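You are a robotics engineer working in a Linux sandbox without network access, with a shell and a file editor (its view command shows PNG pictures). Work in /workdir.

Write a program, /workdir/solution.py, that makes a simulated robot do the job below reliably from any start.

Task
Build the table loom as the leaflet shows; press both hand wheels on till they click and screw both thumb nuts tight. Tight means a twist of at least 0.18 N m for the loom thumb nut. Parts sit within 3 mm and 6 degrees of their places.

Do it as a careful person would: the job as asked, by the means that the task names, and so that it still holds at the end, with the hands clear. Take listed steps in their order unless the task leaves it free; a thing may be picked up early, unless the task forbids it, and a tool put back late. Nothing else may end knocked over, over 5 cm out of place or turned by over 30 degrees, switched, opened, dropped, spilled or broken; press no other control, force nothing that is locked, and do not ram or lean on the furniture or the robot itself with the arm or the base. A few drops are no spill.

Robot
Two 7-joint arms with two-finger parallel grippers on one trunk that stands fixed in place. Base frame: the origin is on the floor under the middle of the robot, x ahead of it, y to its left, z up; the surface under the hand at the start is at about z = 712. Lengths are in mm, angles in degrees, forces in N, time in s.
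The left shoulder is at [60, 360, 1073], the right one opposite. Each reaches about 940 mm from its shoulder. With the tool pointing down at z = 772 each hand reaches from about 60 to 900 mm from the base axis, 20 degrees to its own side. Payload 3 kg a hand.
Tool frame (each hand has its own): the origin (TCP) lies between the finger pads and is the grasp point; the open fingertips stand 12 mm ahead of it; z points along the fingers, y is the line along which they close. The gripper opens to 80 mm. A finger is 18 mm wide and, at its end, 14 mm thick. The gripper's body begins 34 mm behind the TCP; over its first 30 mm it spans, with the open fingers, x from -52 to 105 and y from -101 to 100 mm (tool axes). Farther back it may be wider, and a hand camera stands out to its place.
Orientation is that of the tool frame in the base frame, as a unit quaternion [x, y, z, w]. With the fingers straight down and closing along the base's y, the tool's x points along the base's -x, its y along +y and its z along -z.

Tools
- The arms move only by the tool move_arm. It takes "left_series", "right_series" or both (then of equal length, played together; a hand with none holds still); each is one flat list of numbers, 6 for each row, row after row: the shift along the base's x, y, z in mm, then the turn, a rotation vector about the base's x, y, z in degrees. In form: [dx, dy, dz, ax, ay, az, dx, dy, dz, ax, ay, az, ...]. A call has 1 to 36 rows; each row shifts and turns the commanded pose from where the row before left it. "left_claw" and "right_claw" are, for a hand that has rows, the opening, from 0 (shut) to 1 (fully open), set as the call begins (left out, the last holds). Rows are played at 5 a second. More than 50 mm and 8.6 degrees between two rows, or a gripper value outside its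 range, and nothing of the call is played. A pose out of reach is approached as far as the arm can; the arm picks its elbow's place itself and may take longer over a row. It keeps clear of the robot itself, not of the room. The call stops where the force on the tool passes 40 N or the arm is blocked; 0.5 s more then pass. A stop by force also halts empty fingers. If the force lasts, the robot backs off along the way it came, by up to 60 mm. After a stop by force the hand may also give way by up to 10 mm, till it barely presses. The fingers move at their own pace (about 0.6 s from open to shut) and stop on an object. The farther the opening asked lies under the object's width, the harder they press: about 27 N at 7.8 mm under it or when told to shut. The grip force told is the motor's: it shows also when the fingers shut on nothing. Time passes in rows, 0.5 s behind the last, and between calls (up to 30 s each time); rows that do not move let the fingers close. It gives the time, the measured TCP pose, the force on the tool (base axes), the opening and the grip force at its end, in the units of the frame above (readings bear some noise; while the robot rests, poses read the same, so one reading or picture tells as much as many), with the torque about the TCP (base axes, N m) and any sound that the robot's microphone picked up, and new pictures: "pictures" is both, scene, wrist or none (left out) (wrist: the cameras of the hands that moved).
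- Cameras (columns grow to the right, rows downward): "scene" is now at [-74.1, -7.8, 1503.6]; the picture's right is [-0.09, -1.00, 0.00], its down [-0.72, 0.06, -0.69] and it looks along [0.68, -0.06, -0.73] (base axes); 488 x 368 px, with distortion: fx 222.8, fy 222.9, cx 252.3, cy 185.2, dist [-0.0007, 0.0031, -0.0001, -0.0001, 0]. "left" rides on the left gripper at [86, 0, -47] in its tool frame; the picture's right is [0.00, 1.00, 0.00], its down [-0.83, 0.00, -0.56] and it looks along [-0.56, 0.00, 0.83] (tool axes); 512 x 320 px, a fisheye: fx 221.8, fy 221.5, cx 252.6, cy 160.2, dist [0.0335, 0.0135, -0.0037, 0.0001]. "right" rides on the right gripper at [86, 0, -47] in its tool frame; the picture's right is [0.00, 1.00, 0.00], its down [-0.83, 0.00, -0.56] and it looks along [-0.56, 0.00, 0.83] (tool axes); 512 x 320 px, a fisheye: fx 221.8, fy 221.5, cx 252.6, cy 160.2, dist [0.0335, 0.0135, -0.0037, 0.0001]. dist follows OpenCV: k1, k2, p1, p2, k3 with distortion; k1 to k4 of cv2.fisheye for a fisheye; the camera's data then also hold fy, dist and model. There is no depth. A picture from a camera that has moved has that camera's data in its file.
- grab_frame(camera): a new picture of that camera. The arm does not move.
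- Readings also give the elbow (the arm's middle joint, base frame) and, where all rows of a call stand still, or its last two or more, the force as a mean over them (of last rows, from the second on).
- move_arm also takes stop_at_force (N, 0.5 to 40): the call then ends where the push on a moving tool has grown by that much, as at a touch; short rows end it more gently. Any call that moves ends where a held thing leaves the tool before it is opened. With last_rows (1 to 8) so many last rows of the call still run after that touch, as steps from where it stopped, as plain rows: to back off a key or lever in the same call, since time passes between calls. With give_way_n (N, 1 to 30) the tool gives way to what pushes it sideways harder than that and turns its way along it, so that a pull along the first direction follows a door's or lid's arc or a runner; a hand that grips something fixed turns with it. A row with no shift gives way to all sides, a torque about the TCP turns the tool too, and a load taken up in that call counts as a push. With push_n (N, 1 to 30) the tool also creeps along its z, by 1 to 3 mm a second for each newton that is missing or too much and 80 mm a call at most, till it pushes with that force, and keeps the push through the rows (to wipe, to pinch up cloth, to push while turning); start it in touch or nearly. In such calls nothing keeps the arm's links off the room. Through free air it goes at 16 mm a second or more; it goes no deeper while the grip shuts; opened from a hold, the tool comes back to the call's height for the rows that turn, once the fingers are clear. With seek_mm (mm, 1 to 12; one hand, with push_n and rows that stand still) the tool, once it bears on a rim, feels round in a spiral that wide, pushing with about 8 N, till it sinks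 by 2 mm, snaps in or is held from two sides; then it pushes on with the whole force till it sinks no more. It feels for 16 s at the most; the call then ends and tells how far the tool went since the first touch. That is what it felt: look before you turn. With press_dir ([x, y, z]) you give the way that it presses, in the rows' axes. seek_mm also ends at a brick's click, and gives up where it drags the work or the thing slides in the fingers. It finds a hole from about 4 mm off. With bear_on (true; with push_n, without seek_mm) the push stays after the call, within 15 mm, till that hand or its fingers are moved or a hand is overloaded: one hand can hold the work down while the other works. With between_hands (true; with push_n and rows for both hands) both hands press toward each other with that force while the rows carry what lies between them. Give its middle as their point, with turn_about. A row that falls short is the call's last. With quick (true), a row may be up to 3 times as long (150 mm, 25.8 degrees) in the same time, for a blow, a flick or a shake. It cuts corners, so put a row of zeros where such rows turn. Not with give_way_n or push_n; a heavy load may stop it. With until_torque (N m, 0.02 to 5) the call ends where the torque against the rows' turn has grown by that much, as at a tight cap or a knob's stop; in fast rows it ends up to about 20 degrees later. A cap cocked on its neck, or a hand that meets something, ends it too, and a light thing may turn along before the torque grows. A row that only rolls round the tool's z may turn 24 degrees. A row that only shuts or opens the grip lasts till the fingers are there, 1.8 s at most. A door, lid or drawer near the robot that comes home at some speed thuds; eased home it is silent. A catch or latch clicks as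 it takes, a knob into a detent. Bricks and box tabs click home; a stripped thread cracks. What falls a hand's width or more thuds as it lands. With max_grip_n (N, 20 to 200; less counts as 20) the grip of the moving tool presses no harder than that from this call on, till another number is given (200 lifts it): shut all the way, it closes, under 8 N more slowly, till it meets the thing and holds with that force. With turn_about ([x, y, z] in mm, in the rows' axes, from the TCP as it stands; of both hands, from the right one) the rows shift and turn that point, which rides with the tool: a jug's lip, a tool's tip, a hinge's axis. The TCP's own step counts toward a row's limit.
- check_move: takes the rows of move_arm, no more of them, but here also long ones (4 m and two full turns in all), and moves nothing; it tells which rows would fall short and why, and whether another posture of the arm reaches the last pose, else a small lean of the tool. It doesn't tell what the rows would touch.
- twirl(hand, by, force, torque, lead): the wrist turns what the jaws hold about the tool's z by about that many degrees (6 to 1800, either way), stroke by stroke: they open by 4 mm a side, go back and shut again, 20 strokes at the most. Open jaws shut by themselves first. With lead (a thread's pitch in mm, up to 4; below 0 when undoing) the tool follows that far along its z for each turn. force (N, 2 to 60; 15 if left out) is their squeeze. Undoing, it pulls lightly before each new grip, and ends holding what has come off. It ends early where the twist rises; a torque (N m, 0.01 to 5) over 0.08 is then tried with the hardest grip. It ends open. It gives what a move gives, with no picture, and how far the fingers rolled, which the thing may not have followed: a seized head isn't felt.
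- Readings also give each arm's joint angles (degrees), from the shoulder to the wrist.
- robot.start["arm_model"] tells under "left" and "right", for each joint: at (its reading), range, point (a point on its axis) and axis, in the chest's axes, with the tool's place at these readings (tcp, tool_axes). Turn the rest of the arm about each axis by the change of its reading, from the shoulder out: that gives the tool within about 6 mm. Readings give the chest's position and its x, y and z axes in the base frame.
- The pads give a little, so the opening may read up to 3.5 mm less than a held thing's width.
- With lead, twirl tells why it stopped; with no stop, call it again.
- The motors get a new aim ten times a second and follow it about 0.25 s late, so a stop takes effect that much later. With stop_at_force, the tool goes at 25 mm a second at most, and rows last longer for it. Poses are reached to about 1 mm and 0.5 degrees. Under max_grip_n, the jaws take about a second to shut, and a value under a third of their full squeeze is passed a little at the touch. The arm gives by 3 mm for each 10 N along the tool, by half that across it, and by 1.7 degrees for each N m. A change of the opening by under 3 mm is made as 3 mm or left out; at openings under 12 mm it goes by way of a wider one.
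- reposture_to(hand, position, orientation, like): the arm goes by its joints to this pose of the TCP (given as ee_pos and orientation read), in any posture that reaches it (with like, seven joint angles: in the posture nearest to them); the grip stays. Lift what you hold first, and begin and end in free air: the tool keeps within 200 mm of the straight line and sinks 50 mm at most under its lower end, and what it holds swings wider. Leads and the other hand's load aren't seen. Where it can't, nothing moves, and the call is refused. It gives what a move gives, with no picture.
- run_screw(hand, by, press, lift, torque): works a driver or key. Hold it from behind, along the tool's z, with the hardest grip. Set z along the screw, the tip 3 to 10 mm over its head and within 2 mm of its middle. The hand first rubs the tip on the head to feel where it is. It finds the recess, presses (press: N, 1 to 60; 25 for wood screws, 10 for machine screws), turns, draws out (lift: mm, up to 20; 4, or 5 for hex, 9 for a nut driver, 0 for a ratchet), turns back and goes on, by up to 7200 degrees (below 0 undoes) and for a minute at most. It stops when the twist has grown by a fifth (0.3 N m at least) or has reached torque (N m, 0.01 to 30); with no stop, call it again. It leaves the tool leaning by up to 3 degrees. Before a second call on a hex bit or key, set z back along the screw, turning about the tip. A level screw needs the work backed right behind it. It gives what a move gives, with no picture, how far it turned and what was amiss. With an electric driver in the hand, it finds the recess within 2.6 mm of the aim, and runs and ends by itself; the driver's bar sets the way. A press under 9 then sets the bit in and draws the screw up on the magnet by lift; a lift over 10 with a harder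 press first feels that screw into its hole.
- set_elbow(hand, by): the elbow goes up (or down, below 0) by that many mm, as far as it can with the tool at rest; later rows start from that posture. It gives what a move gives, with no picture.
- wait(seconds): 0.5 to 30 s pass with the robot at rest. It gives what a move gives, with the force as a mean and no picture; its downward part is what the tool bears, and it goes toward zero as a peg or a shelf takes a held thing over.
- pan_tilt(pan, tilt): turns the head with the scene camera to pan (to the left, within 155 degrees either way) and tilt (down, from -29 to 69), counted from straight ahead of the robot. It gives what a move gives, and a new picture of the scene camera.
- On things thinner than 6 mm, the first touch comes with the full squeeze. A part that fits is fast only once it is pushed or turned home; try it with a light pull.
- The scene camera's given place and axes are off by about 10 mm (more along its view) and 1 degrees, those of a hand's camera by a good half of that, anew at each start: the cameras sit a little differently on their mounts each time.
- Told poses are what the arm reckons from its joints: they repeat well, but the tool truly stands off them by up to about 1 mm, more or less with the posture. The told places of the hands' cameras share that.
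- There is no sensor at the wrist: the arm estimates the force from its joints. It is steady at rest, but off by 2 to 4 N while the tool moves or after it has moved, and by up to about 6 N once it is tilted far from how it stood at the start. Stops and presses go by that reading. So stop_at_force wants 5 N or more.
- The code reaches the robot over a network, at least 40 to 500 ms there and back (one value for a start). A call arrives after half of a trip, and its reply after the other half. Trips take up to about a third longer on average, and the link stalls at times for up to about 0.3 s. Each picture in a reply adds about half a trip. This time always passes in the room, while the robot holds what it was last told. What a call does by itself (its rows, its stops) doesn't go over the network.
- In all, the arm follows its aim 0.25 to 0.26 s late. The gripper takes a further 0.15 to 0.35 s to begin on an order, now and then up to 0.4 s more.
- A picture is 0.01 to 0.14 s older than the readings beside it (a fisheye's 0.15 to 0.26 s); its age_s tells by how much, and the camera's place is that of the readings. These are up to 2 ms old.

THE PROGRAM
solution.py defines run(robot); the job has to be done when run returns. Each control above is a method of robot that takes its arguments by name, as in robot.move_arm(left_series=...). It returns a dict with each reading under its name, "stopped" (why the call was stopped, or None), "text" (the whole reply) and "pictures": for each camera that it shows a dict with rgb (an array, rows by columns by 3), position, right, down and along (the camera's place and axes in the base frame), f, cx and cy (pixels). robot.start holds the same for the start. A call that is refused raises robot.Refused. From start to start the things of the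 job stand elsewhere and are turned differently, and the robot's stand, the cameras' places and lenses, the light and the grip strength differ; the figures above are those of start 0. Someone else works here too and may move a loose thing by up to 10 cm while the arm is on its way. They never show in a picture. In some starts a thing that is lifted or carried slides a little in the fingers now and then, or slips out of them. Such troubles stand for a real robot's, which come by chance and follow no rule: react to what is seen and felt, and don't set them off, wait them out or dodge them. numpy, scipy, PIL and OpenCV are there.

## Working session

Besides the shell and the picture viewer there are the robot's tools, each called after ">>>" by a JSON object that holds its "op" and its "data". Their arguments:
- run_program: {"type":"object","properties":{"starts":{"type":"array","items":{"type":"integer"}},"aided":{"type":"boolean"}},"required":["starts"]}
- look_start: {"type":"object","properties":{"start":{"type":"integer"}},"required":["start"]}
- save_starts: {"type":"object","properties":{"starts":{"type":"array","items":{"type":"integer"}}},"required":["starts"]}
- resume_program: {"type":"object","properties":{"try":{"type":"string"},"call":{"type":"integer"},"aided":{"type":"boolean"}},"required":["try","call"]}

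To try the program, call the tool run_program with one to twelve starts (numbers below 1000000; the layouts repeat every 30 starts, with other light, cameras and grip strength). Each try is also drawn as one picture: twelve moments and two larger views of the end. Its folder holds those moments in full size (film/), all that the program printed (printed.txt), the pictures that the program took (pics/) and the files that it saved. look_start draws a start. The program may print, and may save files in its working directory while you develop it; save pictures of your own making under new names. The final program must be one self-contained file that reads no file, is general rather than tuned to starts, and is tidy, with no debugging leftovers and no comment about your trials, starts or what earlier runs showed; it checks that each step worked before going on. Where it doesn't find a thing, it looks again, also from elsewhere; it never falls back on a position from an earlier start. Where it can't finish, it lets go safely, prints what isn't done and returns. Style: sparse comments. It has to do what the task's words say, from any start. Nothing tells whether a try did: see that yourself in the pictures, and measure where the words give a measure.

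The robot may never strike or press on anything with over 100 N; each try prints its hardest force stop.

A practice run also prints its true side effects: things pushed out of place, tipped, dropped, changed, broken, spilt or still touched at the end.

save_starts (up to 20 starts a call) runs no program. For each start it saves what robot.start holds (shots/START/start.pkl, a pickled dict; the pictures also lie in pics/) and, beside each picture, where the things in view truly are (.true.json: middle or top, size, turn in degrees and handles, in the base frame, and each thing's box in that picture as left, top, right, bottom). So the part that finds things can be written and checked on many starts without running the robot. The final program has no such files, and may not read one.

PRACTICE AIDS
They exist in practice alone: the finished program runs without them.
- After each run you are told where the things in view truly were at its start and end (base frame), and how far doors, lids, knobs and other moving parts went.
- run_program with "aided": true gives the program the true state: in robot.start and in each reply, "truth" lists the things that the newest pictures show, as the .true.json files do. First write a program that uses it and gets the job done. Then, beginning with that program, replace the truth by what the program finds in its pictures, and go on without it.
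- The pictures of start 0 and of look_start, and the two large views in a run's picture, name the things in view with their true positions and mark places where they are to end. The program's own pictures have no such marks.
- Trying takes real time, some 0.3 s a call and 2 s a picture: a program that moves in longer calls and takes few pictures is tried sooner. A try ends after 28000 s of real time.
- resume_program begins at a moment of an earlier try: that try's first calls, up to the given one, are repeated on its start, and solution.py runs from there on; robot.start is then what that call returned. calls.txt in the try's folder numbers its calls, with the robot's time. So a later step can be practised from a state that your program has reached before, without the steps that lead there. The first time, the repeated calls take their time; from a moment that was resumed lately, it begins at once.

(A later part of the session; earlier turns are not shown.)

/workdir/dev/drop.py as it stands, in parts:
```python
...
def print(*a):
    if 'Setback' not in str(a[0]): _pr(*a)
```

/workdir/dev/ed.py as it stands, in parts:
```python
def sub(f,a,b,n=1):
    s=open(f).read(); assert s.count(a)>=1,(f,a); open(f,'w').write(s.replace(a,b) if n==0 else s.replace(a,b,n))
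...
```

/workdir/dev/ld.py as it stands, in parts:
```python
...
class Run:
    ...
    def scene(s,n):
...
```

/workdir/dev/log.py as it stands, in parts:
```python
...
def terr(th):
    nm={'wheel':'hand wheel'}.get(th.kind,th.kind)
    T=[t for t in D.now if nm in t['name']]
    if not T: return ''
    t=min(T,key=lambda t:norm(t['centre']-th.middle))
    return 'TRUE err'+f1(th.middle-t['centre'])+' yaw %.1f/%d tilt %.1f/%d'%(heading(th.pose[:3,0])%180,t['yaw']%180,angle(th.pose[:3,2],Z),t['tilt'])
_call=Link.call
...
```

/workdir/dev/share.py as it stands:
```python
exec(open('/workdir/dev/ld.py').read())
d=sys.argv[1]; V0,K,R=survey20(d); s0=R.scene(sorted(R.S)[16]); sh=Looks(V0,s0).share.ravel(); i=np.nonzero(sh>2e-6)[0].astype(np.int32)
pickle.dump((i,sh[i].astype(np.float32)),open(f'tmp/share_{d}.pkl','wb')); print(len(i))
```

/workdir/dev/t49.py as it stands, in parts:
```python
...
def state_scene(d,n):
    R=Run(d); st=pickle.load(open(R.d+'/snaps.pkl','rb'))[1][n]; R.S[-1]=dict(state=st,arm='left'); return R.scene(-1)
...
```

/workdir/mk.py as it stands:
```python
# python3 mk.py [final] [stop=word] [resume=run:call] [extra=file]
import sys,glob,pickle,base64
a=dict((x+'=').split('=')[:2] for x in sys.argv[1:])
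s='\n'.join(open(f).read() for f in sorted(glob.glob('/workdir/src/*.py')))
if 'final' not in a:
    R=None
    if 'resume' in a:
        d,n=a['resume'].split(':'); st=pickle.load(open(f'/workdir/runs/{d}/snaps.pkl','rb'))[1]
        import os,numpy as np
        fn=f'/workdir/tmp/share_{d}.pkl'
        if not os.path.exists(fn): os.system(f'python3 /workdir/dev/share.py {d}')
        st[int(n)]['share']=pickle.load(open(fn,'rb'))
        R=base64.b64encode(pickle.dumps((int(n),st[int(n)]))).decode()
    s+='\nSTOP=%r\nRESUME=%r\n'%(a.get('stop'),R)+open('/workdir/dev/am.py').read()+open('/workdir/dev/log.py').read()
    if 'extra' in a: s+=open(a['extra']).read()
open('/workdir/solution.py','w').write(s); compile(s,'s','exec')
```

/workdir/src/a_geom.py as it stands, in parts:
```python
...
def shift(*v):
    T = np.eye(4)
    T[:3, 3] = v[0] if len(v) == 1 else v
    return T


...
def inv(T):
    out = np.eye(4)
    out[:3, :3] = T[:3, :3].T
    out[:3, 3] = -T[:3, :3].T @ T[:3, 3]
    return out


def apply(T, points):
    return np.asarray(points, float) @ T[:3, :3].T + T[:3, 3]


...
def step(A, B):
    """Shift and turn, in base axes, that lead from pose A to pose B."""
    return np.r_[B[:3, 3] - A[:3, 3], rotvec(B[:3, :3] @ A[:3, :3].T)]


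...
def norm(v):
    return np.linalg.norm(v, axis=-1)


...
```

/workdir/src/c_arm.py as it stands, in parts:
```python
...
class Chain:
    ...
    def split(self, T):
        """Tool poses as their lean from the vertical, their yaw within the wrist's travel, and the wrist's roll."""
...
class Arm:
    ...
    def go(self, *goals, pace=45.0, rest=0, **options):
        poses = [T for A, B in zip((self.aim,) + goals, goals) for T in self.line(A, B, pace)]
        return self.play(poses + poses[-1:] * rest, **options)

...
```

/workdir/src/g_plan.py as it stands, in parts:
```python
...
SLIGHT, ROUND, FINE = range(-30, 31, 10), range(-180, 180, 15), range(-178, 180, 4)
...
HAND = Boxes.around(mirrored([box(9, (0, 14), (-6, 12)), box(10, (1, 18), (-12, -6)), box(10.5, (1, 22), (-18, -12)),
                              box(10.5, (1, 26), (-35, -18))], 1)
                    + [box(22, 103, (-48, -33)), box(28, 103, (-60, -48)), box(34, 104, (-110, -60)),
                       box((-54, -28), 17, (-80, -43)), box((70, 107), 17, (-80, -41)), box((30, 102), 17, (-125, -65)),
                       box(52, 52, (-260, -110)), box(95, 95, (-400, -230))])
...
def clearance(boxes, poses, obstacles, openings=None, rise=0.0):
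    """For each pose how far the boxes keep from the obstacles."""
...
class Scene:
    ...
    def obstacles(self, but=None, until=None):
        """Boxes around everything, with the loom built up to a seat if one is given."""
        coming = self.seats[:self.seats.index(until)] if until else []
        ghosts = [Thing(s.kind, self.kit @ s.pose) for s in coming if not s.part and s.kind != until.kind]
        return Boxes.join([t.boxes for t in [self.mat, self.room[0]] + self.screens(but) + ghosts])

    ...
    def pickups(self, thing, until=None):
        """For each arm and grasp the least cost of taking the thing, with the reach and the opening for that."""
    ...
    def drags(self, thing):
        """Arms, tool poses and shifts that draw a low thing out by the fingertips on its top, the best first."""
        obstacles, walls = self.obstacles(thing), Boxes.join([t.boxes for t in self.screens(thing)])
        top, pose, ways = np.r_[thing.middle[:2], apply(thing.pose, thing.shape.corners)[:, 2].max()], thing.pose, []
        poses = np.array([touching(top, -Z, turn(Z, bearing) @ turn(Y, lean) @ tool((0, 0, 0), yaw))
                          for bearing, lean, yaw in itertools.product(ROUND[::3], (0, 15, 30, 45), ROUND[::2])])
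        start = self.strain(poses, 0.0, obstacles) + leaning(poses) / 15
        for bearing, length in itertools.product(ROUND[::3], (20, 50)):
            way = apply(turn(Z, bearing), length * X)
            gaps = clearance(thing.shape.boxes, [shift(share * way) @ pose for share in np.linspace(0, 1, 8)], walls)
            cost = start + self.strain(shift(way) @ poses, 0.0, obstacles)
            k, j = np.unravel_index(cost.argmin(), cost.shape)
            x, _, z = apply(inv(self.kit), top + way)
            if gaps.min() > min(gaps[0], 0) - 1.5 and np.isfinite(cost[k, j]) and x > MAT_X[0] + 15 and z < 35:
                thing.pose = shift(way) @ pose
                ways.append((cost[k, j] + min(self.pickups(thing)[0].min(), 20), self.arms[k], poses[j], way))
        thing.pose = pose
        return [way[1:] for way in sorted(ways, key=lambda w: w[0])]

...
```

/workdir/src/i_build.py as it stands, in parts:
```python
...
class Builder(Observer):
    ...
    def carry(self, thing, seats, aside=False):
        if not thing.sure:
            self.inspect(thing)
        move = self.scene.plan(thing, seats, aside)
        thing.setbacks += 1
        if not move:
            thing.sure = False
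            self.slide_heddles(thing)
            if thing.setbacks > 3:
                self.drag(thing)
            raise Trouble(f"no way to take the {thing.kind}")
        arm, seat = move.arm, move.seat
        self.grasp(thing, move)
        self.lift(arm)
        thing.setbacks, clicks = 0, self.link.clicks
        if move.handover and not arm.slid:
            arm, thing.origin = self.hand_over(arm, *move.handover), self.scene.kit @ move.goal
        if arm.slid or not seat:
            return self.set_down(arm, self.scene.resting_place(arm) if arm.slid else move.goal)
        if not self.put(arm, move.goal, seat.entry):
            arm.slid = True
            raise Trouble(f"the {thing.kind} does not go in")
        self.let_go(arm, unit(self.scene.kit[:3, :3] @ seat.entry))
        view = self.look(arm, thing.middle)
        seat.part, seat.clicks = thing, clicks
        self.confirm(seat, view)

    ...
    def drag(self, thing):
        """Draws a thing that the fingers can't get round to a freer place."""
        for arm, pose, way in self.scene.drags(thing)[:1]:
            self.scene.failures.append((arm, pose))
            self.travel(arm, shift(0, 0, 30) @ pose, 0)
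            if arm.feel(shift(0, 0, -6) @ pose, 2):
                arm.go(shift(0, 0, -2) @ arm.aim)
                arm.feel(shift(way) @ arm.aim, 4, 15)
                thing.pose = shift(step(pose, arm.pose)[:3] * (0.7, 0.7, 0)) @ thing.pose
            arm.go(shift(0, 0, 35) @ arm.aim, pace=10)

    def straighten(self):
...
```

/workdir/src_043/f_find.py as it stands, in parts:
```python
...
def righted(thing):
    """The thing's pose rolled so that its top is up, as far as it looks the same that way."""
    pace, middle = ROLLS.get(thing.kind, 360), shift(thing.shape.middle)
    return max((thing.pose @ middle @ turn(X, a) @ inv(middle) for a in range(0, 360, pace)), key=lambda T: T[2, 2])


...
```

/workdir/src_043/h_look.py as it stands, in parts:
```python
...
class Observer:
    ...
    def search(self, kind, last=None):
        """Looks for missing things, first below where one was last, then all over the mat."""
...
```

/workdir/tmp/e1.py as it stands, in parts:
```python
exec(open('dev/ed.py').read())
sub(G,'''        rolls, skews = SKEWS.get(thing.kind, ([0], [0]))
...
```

```bash
cd /workdir && W=165 ./L 048_start1 458 680 | grep -v " track \|home_in\|wound\|=====\|slide_heddles\| carry \|inspect rod\|kit \[" | sed 's/TRUE err/e/' | cut -c1-140 | head -90
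```

```text
459 gauge rod v459 marks 0.71 0.68 0.68 [-0.1 0 0 0 0 -0.1]   e[-0.7 -0.1 1.9] yaw 0.2/90 tilt 0.1/90
460 . r [717.5 -48.6 784.1] F [0.1 -0.6 1.6] w 14.5 touch
460 lower -> True miss[0.7 0.4 0.3 0 0 0.2]
463 shows_seated -> True
469 inspect -> rod[13.2 -137.9 -6.0] up[0 0 1.0]e[-1.5 -0.2 0.7] yaw 176.5/86 tilt 0.6/90
469 plan -> NONE
469 !! TROUBLE no way to take the rod
473 inspect -> rod[12.7 -138.2 -5.2] up[0 0 1.0]e[-1.4 -0.3 1.5] yaw 176.4/86 tilt 0.8/90
473 plan -> NONE
473 drag rod[12.7 -138.2 -5.2]
474 . r [728.0 -243.2 824.8] F [0.4 -0.2 -0.4] w 0 
475 . r [728.4 -242.8 780.0] F [0.8 -0.5 0.8] w 0 
476 . r [727.8 -242.9 747.8] F [1.3 -1.2 0.7] w 10.0 the force on the tool passed its limit at 40 N (the readings are from after the stop)
477 . r [728.2 -242.8 747.8] F [0.4 -1.2 5.4] w 0 
478 . r [713.7 -257.5 745.5] F [0.6 -0.9 1.2] w 0 
479 . r [713.3 -257.1 781.2] F [1.9 -2.2 -1.9] w 0 
479 !! TROUBLE no way to take the rod
484 inspect -> rod[4.5 -142.8 -5.9] up[0 0 1.0]e[-3.7 -0.1 0.9] yaw 176.3/86 tilt 1.0/90
484 plan -> NONE
484 drag rod[4.5 -142.8 -5.9]
485 . r [719.6 -253.2 806.5] F [-0.8 -1.2 1.3] w 0 
486 . r [719.6 -253.3 777.0] F [1.6 -1.5 0.8] w 0 
487 . r [720.0 -253.4 746.0] F [0.6 -0.6 1.4] w 0 touch
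488 . r [720.1 -253.3 745.9] F [-1.0 -0.9 5.2] w 0 
489 . r [706.5 -267.0 745.8] F [4.6 -0.1 2.5] w 0 
490 . r [706.1 -266.5 778.6] F [-0.9 -1.2 0.9] w 0 
490 !! TROUBLE no way to take the rod
495 inspect -> rod[-1.3 -149.5 -5.8] up[0 0 1.0]e[-1.0 -0.4 1.2] yaw 176.3/86 tilt 0.8/90
495 plan -> r c6.3 w15 o22 pick(l9 y176 m31) put(l8 y0 m32) hold[0 1.4 8.9] right rod
495 grasp rod[-1.3 -149.5 -5.8] move
500 . r [713.6 -260.1 740.0] F [0.5 -1.4 0.9] w 22.2 touch
502 . r [713.4 -260.0 740.1] F [0.2 -0.9 0.6] w 22.2 touch
504 . r [713.4 -259.9 739.9] F [0.5 0.5 2.7] w 22.2 touch
507 !! TROUBLE no grip on the rod
512 inspect -> rod[-1.9 -149.0 -6.0] up[0 0 1.0]e[-1.0 0 1.1] yaw 176.3/86 tilt 0.3/90
512 plan -> NONE
512 drag rod[-1.9 -149.0 -6.0]
513 . r [712.8 -257.7 822.3] F [0 -2.9 1.4] w 0 
514 . r [712.6 -258.1 777.3] F [0.5 -0.8 0] w 0 
515 . r [713.2 -258.7 746.0] F [1.6 -0.7 2.6] w 0 touch
516 . r [713.4 -258.6 745.9] F [-0.5 -0.8 6.0] w 0 
517 . r [728.6 -258.3 745.8] F [-2.9 -2.1 5.9] w 0 touch
518 . r [728.6 -258.4 779.3] F [1.6 -0.8 -0.7] w 0 
518 !! TROUBLE no way to take the rod
523 inspect -> rod[5.2 -148.7 -5.2] up[0 0 1.0]e[-0.3 0.2 1.7] yaw 176.2/86 tilt 0.4/90
523 plan -> NONE
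523 drag rod[5.2 -148.7 -5.2]
524 . r [726.3 -250.0 813.0] F [-0.5 -0.9 2.4] w 0 
525 . r [726.7 -250.8 783.3] F [0.1 -1.2 1.3] w 0 
526 . r [726.9 -250.5 751.0] F [-0.5 -0.8 2.3] w 0 touch
527 . r [727.0 -250.6 750.9] F [-1.7 -0.8 6.0] w 0 
528 . r [678.1 -250.7 750.9] F [1.8 -0.2 4.9] w 0 
529 . r [677.0 -250.8 784.0] F [-2.3 -1.6 0.2] w 0 
529 !! TROUBLE no way to take the rod
534 inspect -> rod[-29.4 -149.9 -5.8] up[0 0 1.0]e[-10.3 1.0 1.4] yaw 176.0/86 tilt 0.6/90
534 plan -> NONE
534 drag rod[-29.4 -149.9 -5.8]
535 . r [685.7 -255.4 809.7] F [-2.2 -0.2 0.6] w 0 
536 . r [685.7 -255.4 779.1] F [-1.3 -2.2 2.5] w 0 
537 . r [685.5 -255.7 747.8] F [-0.1 -1.5 2.0] w 0 touch
538 . r [685.5 -255.8 747.7] F [-1.3 -0.7 5.8] w 0 
539 . r [637.4 -256.2 746.7] F [4.5 -1.6 4.8] w 0 
540 . r [635.7 -255.6 780.7] F [-1.0 -0.5 0.2] w 0 
540 !! TROUBLE no way to take the rod
545 inspect -> rod[-63.0 -147.0 -5.5] up[0 0 1.0]e[-23.1 2.2 1.7] yaw 176.0/86 tilt 0.3/90
545 plan -> r c10.3 w15 o30 pick(l19 y196 m19) put(l19 y59 m43) hold[28.1 0 8.5] ('stage', [-110.0, -310.0, -6.0], 0)
545 grasp rod[-63.0 -147.0 -5.5] move
551 . r [625.3 -265.3 744.3] F [0 -1.3 1.9] w 29.5 touch
553 . r [625.8 -265.2 736.4] F [-0.1 -0.2 4.1] w 29.5 
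555 . r [625.6 -265.8 761.6] F [-0.6 -2.0 -1.3] w 14.8 
555 set_down right [-110.0 -310.0 -6.1]
555 put right [-110.0 -310.0 -6.1] [0 0 25.0] exact=False
559 gauge rod v559 marks 0.72 0.97 0.84 [-1.9 1.7 6.1 -0.5 1.1 0.7] MOVED  e[11.0 16.5 9.4] yaw 58.9/4 tilt 1.3/74
561 gauge rod v561 marks 1.20 1.35 1.30 [-2.2 0.7 8.6 -0.3 1.4 0.2] MOVED  e[9.0 16.6 0.3] yaw 59.9/7 tilt 1.3/73
563 gauge rod v563 marks 1.43 1.44 1.43 [0.4 0.1 -0.1 0 0.4 0]   e[8.9 15.8 1.3] yaw 60.0/9 tilt 0.6/72
565 . r [621.7 -394.5 746.3] F [-1.5 -1.3 2.0] w 14.5 
565 lower -> True miss[0.9 0.7 -5.6 0.1 0.1 -0.1]
567 plan -> r c2.0 w15 o31 pick(l0 y60 m48) put(l0 y180 m33) hold[0 0 9.0] right rod
567 grasp rod[-110.0 -310.0 -6.1] move
569 !! TROUBLE the rod is not as last seen
573 inspect -> rod[-114.9 -309.8 -5.4] up[0 0 1.0]e[7.4 15.7 1.2] yaw 61.4/151 tilt 0.2/90
573 plan -> r c1.9 w15 o31 pick(l0 y61 m48) put(l0 y179 m33) hold[0 0 9.0] right rod
573 grasp rod[-114.9 -309.8 -5.4] move
577 . r [597.9 -423.7 736.1] F [1.2 0.2 1.7] w 31.5 
579 . r [597.7 -423.8 761.1] F [-0.8 -1.2 -1.3] w 14.5 
579 put right [0 -62.0 42.0] [0 0 22.0]
583 gauge rod v583 marks 0.55 0.70 0.61 [-0.2 -1.0 5.7 0.2 -0.9 -0.3] MOVED  e[-14.2 0.9 -4.8] yaw 0.6/90 tilt 0.9/90
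585 gauge rod v585 marks 0.76 0.81 0.81 [-0.8 -0.3 2.0 0.1 -1.3 -0.2]   e[-14.3 0.7 -6.7] yaw 0.3/89 tilt 1.4/91
587 gauge rod v587 marks 0.86 0.86 0.87 [-0.4 0.1 -0.1 0 -0.4 0]   e[-14.6 1.6 -8.0] yaw 0.3/89 tilt 0.8/92
589 . r [717.7 -172.3 787.5] F [-0.2 1.4 5.1] w 14.5 
```

```bash
cd /workdir && export OMP_NUM_THREADS=1 OPENBLAS_NUM_THREADS=1; sed -n '/^class Thing/,/def hides/p' src/a_geom.py; cat > tmp/e.py <<'E'
exec(open('dev/ed.py').read())
sub(I,"""                thing.pose = shift(step(pose, arm.pose)[:3] * (0.7, 0.7, 0)) @ thing.pose
            arm.go(shift(0, 0, 35) @ arm.aim, pace=10)
""","""                thing.pose = shift(step(pose, arm.pose)[:3] * (0.8, 0.8, 0)) @ thing.pose
            arm.go(shift(0, 0, 35) @ arm.aim, pace=10)
            self.scene.parts.remove(thing)
            self.search(thing.kind, thing)
""")
sub(I,"            if thing.setbacks > 3:\n","            if thing.setbacks > 2:\n")
sub(G,"itertools.product(ROUND[::3], (20, 50))","itertools.product(ROUND[::3], (12, 25, 50))")
sub(G,"ways.append((cost[k, j] + min(self.pickups(thing)[0].min(), 20), self","ways.append((cost[k, j] + min(self.pickups(thing)[0].min(), 20) - length / 50, self")
E
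python3 tmp/e.py; cat > dev/t58.py <<'E'
exec(open('/workdir/dev/t49.py').read().split("if __name__")[0])
for d,n,kind,p in (('038_start1',438,'rod',(13,-138,-5)),('038_start6',279,'wheel',(-86,27,2))):
    sc=state_scene(d,n); th=min([t for t in sc.parts if t.kind==kind],key=lambda t:norm(apply(inv(sc.kit),t.middle)-p)); th.setbacks=3; th.pose=righted(th); t0=time.time()
    for a,P,w in sc.drags(th)[:4]: print(d,a.name,P[:3,2],P[:3,0],w,clearance(HAND,[P],sc.obstacles(th),0.))
    print(time.time()-t0)
E
python3 dev/t58.py
```

```text
class Thing:
    def __init__(self, kind, pose, shape=None):
        self.kind, self.pose, self.shape = kind, pose, shape or SHAPES[kind]
        self.sure, self.handled, self.setbacks, self.origin = True, 0, 0, pose

    @property
    def middle(self):
        return apply(self.pose, self.shape.middle)

    @property
    def boxes(self):
        return self.shape.boxes.at(self.pose)

    def at(self, pose):
        return Thing(self.kind, pose, self.shape)

    def hides(self, eye, points, grow):
038_start1 right [-0.    0.26 -0.97] [ 0.   -0.97 -0.26] [-17.68 -17.68   0.  ] [3.73]
038_start1 right [-0.    0.26 -0.97] [ 0.   -0.97 -0.26] [  0. -12.   0.] [3.73]
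038_start1 right [-0.    0.26 -0.97] [ 0.   -0.97 -0.26] [-8.49 -8.49  0.  ] [3.73]
038_start1 right [-0.    0.26 -0.97] [ 0.   -0.97 -0.26] [ 8.49 -8.49  0.  ] [3.73]
11.157805919647217
038_start6 left [ 0.5   0.   -0.87] [0.87 0.   0.5 ] [-35.36  35.36   0.  ] [4.87]
038_start6 left [ 0.71  0.   -0.71] [0.71 0.   0.71] [-35.36 -35.36   0.  ] [6.71]
038_start6 left [ 0.5   0.   -0.87] [0.87 0.   0.5 ] [-25.  -0.   0.] [4.87]
038_start6 left [ 0.5   0.   -0.87] [0.87 0.   0.5 ] [ 0. 25.  0.] [4.87]
7.565144300460815
```

```bash
cd /workdir && export OMP_NUM_THREADS=1 OPENBLAS_NUM_THREADS=1; python3 mk.py resume=038_start6:279 stop=rod
```

```text
78233
```

>>> {"op": "resume_program", "data": {"try": "038_start6", "call": 279, "aided": true}}

```text
start 6: the program ran to its end; ended at 820 s after 146 calls; force stops 0; side effects: none; picture: runs/049_start6/film.png
truly, at the start (base frame, mm): loom side middle [665.0, 235.0, 784.0], turned 0.0 degrees; loom side middle [665.0, 175.0, 784.0], turned 0.0 degrees; loom beam middle [727.0, -285.0, 731.0], turned -90.0 degrees; loom rod middle [735.0, -405.0, 726.0], turned -90.0 degrees; blue heddle middle [740.0, 115.0, 757.0], turned -90.0 degrees; loom beam middle [727.0, -345.0, 731.0], turned -90.0 degrees; loom rod middle [735.0, -455.0, 726.0], turned -90.0 degrees; yellow heddle middle [740.0, 60.0, 757.0], turned -90.0 degrees; bearing key middle [630.0, 73.0, 731.0], turned 119.0 degrees; bearing key middle [514.0, 35.0, 731.0], turned -171.0 degrees; bearing key middle [585.0, 42.0, 731.0], turned -102.0 degrees; bearing key middle [595.0, -207.0, 731.0], turned 51.0 degrees; loom top bar middle [543.0, -80.0, 731.0], turned 0.0 degrees; loom shuttle middle [613.0, -286.0, 726.0],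 turned 179.0 degrees; loom hand wheel middle [580.0, -284.0, 738.0], turned -90.0 degrees; loom thumb nut middle [699.0, -498.0, 719.0], turned 1.0 degrees
truly, at the end (base frame, mm): loom side middle [777.0, -111.0, 788.0], turned 90.0 degrees; loom side middle [657.0, -111.0, 788.0], turned -90.0 degrees; loom beam middle [710.0, -11.0, 762.0], turned -90.0 degrees; loom rod middle [735.0, -404.0, 726.0], turned -90.0 degrees; blue heddle middle [741.0, 115.0, 757.0], turned -90.0 degrees; loom beam middle [710.0, -211.0, 762.0], turned -90.0 degrees; loom rod middle [735.0, -454.0, 726.0], turned -90.0 degrees; yellow heddle middle [741.0, 60.0, 757.0], turned -90.0 degrees; bearing key middle [777.0, -211.0, 783.0], turned 90.0 degrees; bearing key middle [658.0, -11.0, 783.0], turned 90.0 degrees; bearing key middle [657.0, -211.0, 783.0], turned -90.0 degrees; bearing key middle [777.0, -11.0, 783.0], turned -90.0 degrees; loom top bar middle [544.0, -80.0, 731.0], turned 0.0 degrees; loom shuttle middle [613.0, -286.0, 726.0], turned 179.0 degrees; loom hand wheel middle [636.0, -210.0, 762.0], turned -90.0 degrees; loom thumb nut middle [699.0, -498.0, 719.0], turned 1.0 degrees
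Setback: no way to take the wheel.
Setback: no way to take the wheel.
```

```bash
cd /workdir && W=165 ./L 049_start6 279 430 | grep -v " track \|home_in\|wound\|slide_heddles\| carry \|kit \[\| gauge " | sed 's/TRUE err/e/' | grep -v "^[0-9]* \. " | cut -c1-140 | head -50
```

```text
279 ===== left wheel
279 inspect wheel[-86.5 27.4 2.1]
287 identify (v283,v287) wheel[-85.4 28.0 2.6] mark 1.34 rival 0.96 up [-1.0 0 0.3]
287 inspect -> wheel[-86.5 27.9 1.8] up[-0.9 0 0.4]e[0.6 0.1 0.5] yaw 1.9/145 tilt 64.9/29
287 plan -> NONE
287 !! TROUBLE no way to take the wheel
287 ===== left wheel
287 inspect wheel[-86.5 27.9 1.8]
293 identify (v289,v293) wheel[-86.1 27.8 2.1] mark 1.36 rival 0.94 up [-1.0 0 0.3]
293 inspect -> wheel[-87.1 27.8 2.1] up[-0.9 0 0.5]e[0.6 0.2 0.9] yaw 1.7/145 tilt 63.0/29
293 plan -> NONE
293 !! TROUBLE no way to take the wheel
293 ===== left wheel
293 plan -> r c2.3 w39 o55 pick(l14 y0 m26) put(l21 y1 m36) hold[-1.3 0 4.8] left wheel
293 grasp wheel[-134.4 -234.0 6.0] move
301 put right [-83.0 100.0 30.0] [-17.0 0 0]
309 lower -> True miss[2.6 -0.5 -0.1 -0.2 -0.2 -0.1]
312 shows_seated -> True
312 ===== left wheel
312 press left wheel
338 ===== right wheel
338 inspect wheel[-87.1 27.8 2.1]
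345 identify (v341,v345) wheel[-89.2 28.9 5.2] mark 1.00 rival 0.95 up [0 0 1.0]
345 inspect -> wheel[-87.2 28.1 1.8] up[-0.9 0 0.5]e[0.4 -0.1 0.5] yaw 178.8/146 tilt 59.1/28
345 plan -> l c11.6 w39 o55 pick(l30 y-160 m35) put(l30 y-130 m22) hold[-8.0 0 0] ('stage', [-170.0, -100.0, 3.0], 59)
345 grasp wheel[-87.2 28.1 1.8] move
355 set_down left [-170.0 -100.0 2.7]
355 put left [-170.0 -100.0 2.7] [0 0 25.0] exact=False
362 lower -> True miss[2.0 0.6 -2.3 -0.3 -0.1 0.1]
364 ===== right wheel
364 inspect wheel[-170.0 -100.0 2.7]
373 identify (v367,v373) wheel[-164.7 -97.3 -6.2] mark 1.89 rival 0.69 up [-1.0 0 0]
373 inspect -> wheel[-164.7 -97.3 -6.2] up[-1.0 0 0]e[-0.1 -0.1 0.4] yaw 161.2/179 tilt 90.0/0
373 plan -> l c7.9 w39 o55 pick(l35 y-19 m32) put(l53 y-180 m22) hold[-8.8 0 1.5] right wheel
373 grasp wheel[-164.7 -97.3 -6.2] move
382 put left [-83.0 -100.0 30.0] [-17.0 0 0]
390 lower -> True miss[2.3 0.4 -0.8 0.2 0.1 -0.2]
393 shows_seated -> True
393 ===== right wheel
393 press right wheel
425 ===== left rod
425 END
```

```bash
cd /workdir && export OMP_NUM_THREADS=1 OPENBLAS_NUM_THREADS=1; python3 mk.py resume=038_start1:438 stop=heddle
```

```text
(no output)
```

>>> {"op": "resume_program", "data": {"try": "038_start1", "call": 438, "aided": true}}

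```text
start 1: the program ran to its end; ended at 1398 s after 198 calls; force stops 3, the hardest at 47 N; side effects: none; picture: runs/050_start1/film.png
truly, at the start (base frame, mm): loom side middle [665.0, 235.0, 784.0], turned 0.0 degrees; loom side middle [665.0, 175.0, 784.0], turned 0.0 degrees; loom beam middle [727.0, -285.0, 731.0], turned -90.0 degrees; loom rod middle [735.0, -405.0, 726.0], turned -90.0 degrees; blue heddle middle [740.0, 115.0, 757.0], turned -90.0 degrees; loom beam middle [727.0, -345.0, 731.0], turned -90.0 degrees; loom rod middle [735.0, -455.0, 726.0], turned -90.0 degrees; yellow heddle middle [740.0, 60.0, 757.0], turned -90.0 degrees; bearing key middle [614.0, 306.0, 721.0], turned 4.0 degrees; bearing key middle [632.0, 206.0, 731.0], turned 1.0 degrees; bearing key middle [578.0, 67.0, 731.0], turned 150.0 degrees; bearing key middle [604.0, -132.0, 731.0], turned -47.0 degrees; loom top bar middle [543.0, -80.0, 731.0], turned 0.0 degrees; loom shuttle middle [511.0, 103.0, 726.0], turned -11.0 degrees; loom hand wheel middle [580.0, -284.0, 738.0], turned -90.0 degrees; loom thumb nut middle [544.0, -424.0, 724.0], turned 41.0 degrees
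truly, at the end (base frame, mm): loom side middle [776.0, -110.0, 788.0], turned 90.0 degrees; loom side middle [657.0, -110.0, 788.0], turned -90.0 degrees; loom beam middle [709.0, -10.0, 762.0], turned -90.0 degrees; loom rod middle [660.0, -256.0, 726.0], turned 86.0 degrees; blue heddle middle [740.0, 115.0, 757.0], turned -90.0 degrees; loom beam middle [709.0, -209.0, 762.0], turned -90.0 degrees; loom rod middle [716.0, -48.0, 774.0], turned 90.0 degrees; yellow heddle middle [740.0, 60.0, 757.0], turned -90.0 degrees; bearing key middle [776.0, -210.0, 783.0], turned -90.0 degrees; bearing key middle [657.0, -10.0, 783.0], turned -90.0 degrees; bearing key middle [657.0, -209.0, 783.0], turned -90.0 degrees; bearing key middle [777.0, -10.0, 783.0], turned -90.0 degrees; loom top bar middle [543.0, -80.0, 731.0], turned 0.0 degrees; loom shuttle middle [511.0, 103.0, 726.0], turned -11.0 degrees; loom hand wheel middle [636.0, -10.0, 762.0], turned -90.0 degrees; loom thumb nut middle [544.0, -424.0, 724.0], turned 41.0 degrees
Setback: no way to take the rod.
Setback: no way to take the rod.
Setback: no way to take the rod.
Setback: no way to take the rod.
Setback: no way to take the rod.
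Setback: no way to take the rod.
Setback: no way to take the rod.
Setback: no way to take the rod.
Setback: no way to take the rod.
Setback: no way to take the rod.
Setback: no way to take the rod.
Setback: no way to take the rod.
Setback: no way to take the rod.
Setback: no way to take the rod.
Setback: no way to take the rod.
Setback: no way to take the rod.
Setback: no way to take the rod.
Setback: no way to take the rod.
Setback: no way to take the rod.
Setback: no way to take the rod.
Setback: the right hand did not get through: stopped in row 2 (right hand): the force on the tool passed its limit at 47 N (the readings are from after the stop); the commanded pose is now the measured one.
Setback: no way to take the rod.
Not done: right rod, blue heddle, yellow heddle, bar, far nut, near nut, shuttle.
```

```bash
cd /workdir && wc -l src/*.py && grep -n "drag" src/*.py dev/log.py
```

```text
   235 src/a_geom.py
    82 src/b_parts.py
   192 src/c_arm.py
   141 src/d_view.py
   159 src/e_fit.py
   252 src/f_find.py
   355 src/g_plan.py
   254 src/h_look.py
   479 src/i_build.py
  2149 total
src/g_plan.py:288:    def drags(self, thing):
src/i_build.py:241:                self.drag(thing)
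src/i_build.py:316:    def drag(self, thing):
src/i_build.py:318:        for arm, pose, way in self.scene.drags(thing)[:1]:
dev/log.py:170:wrap(Builder,'drag',verbose=True)
```

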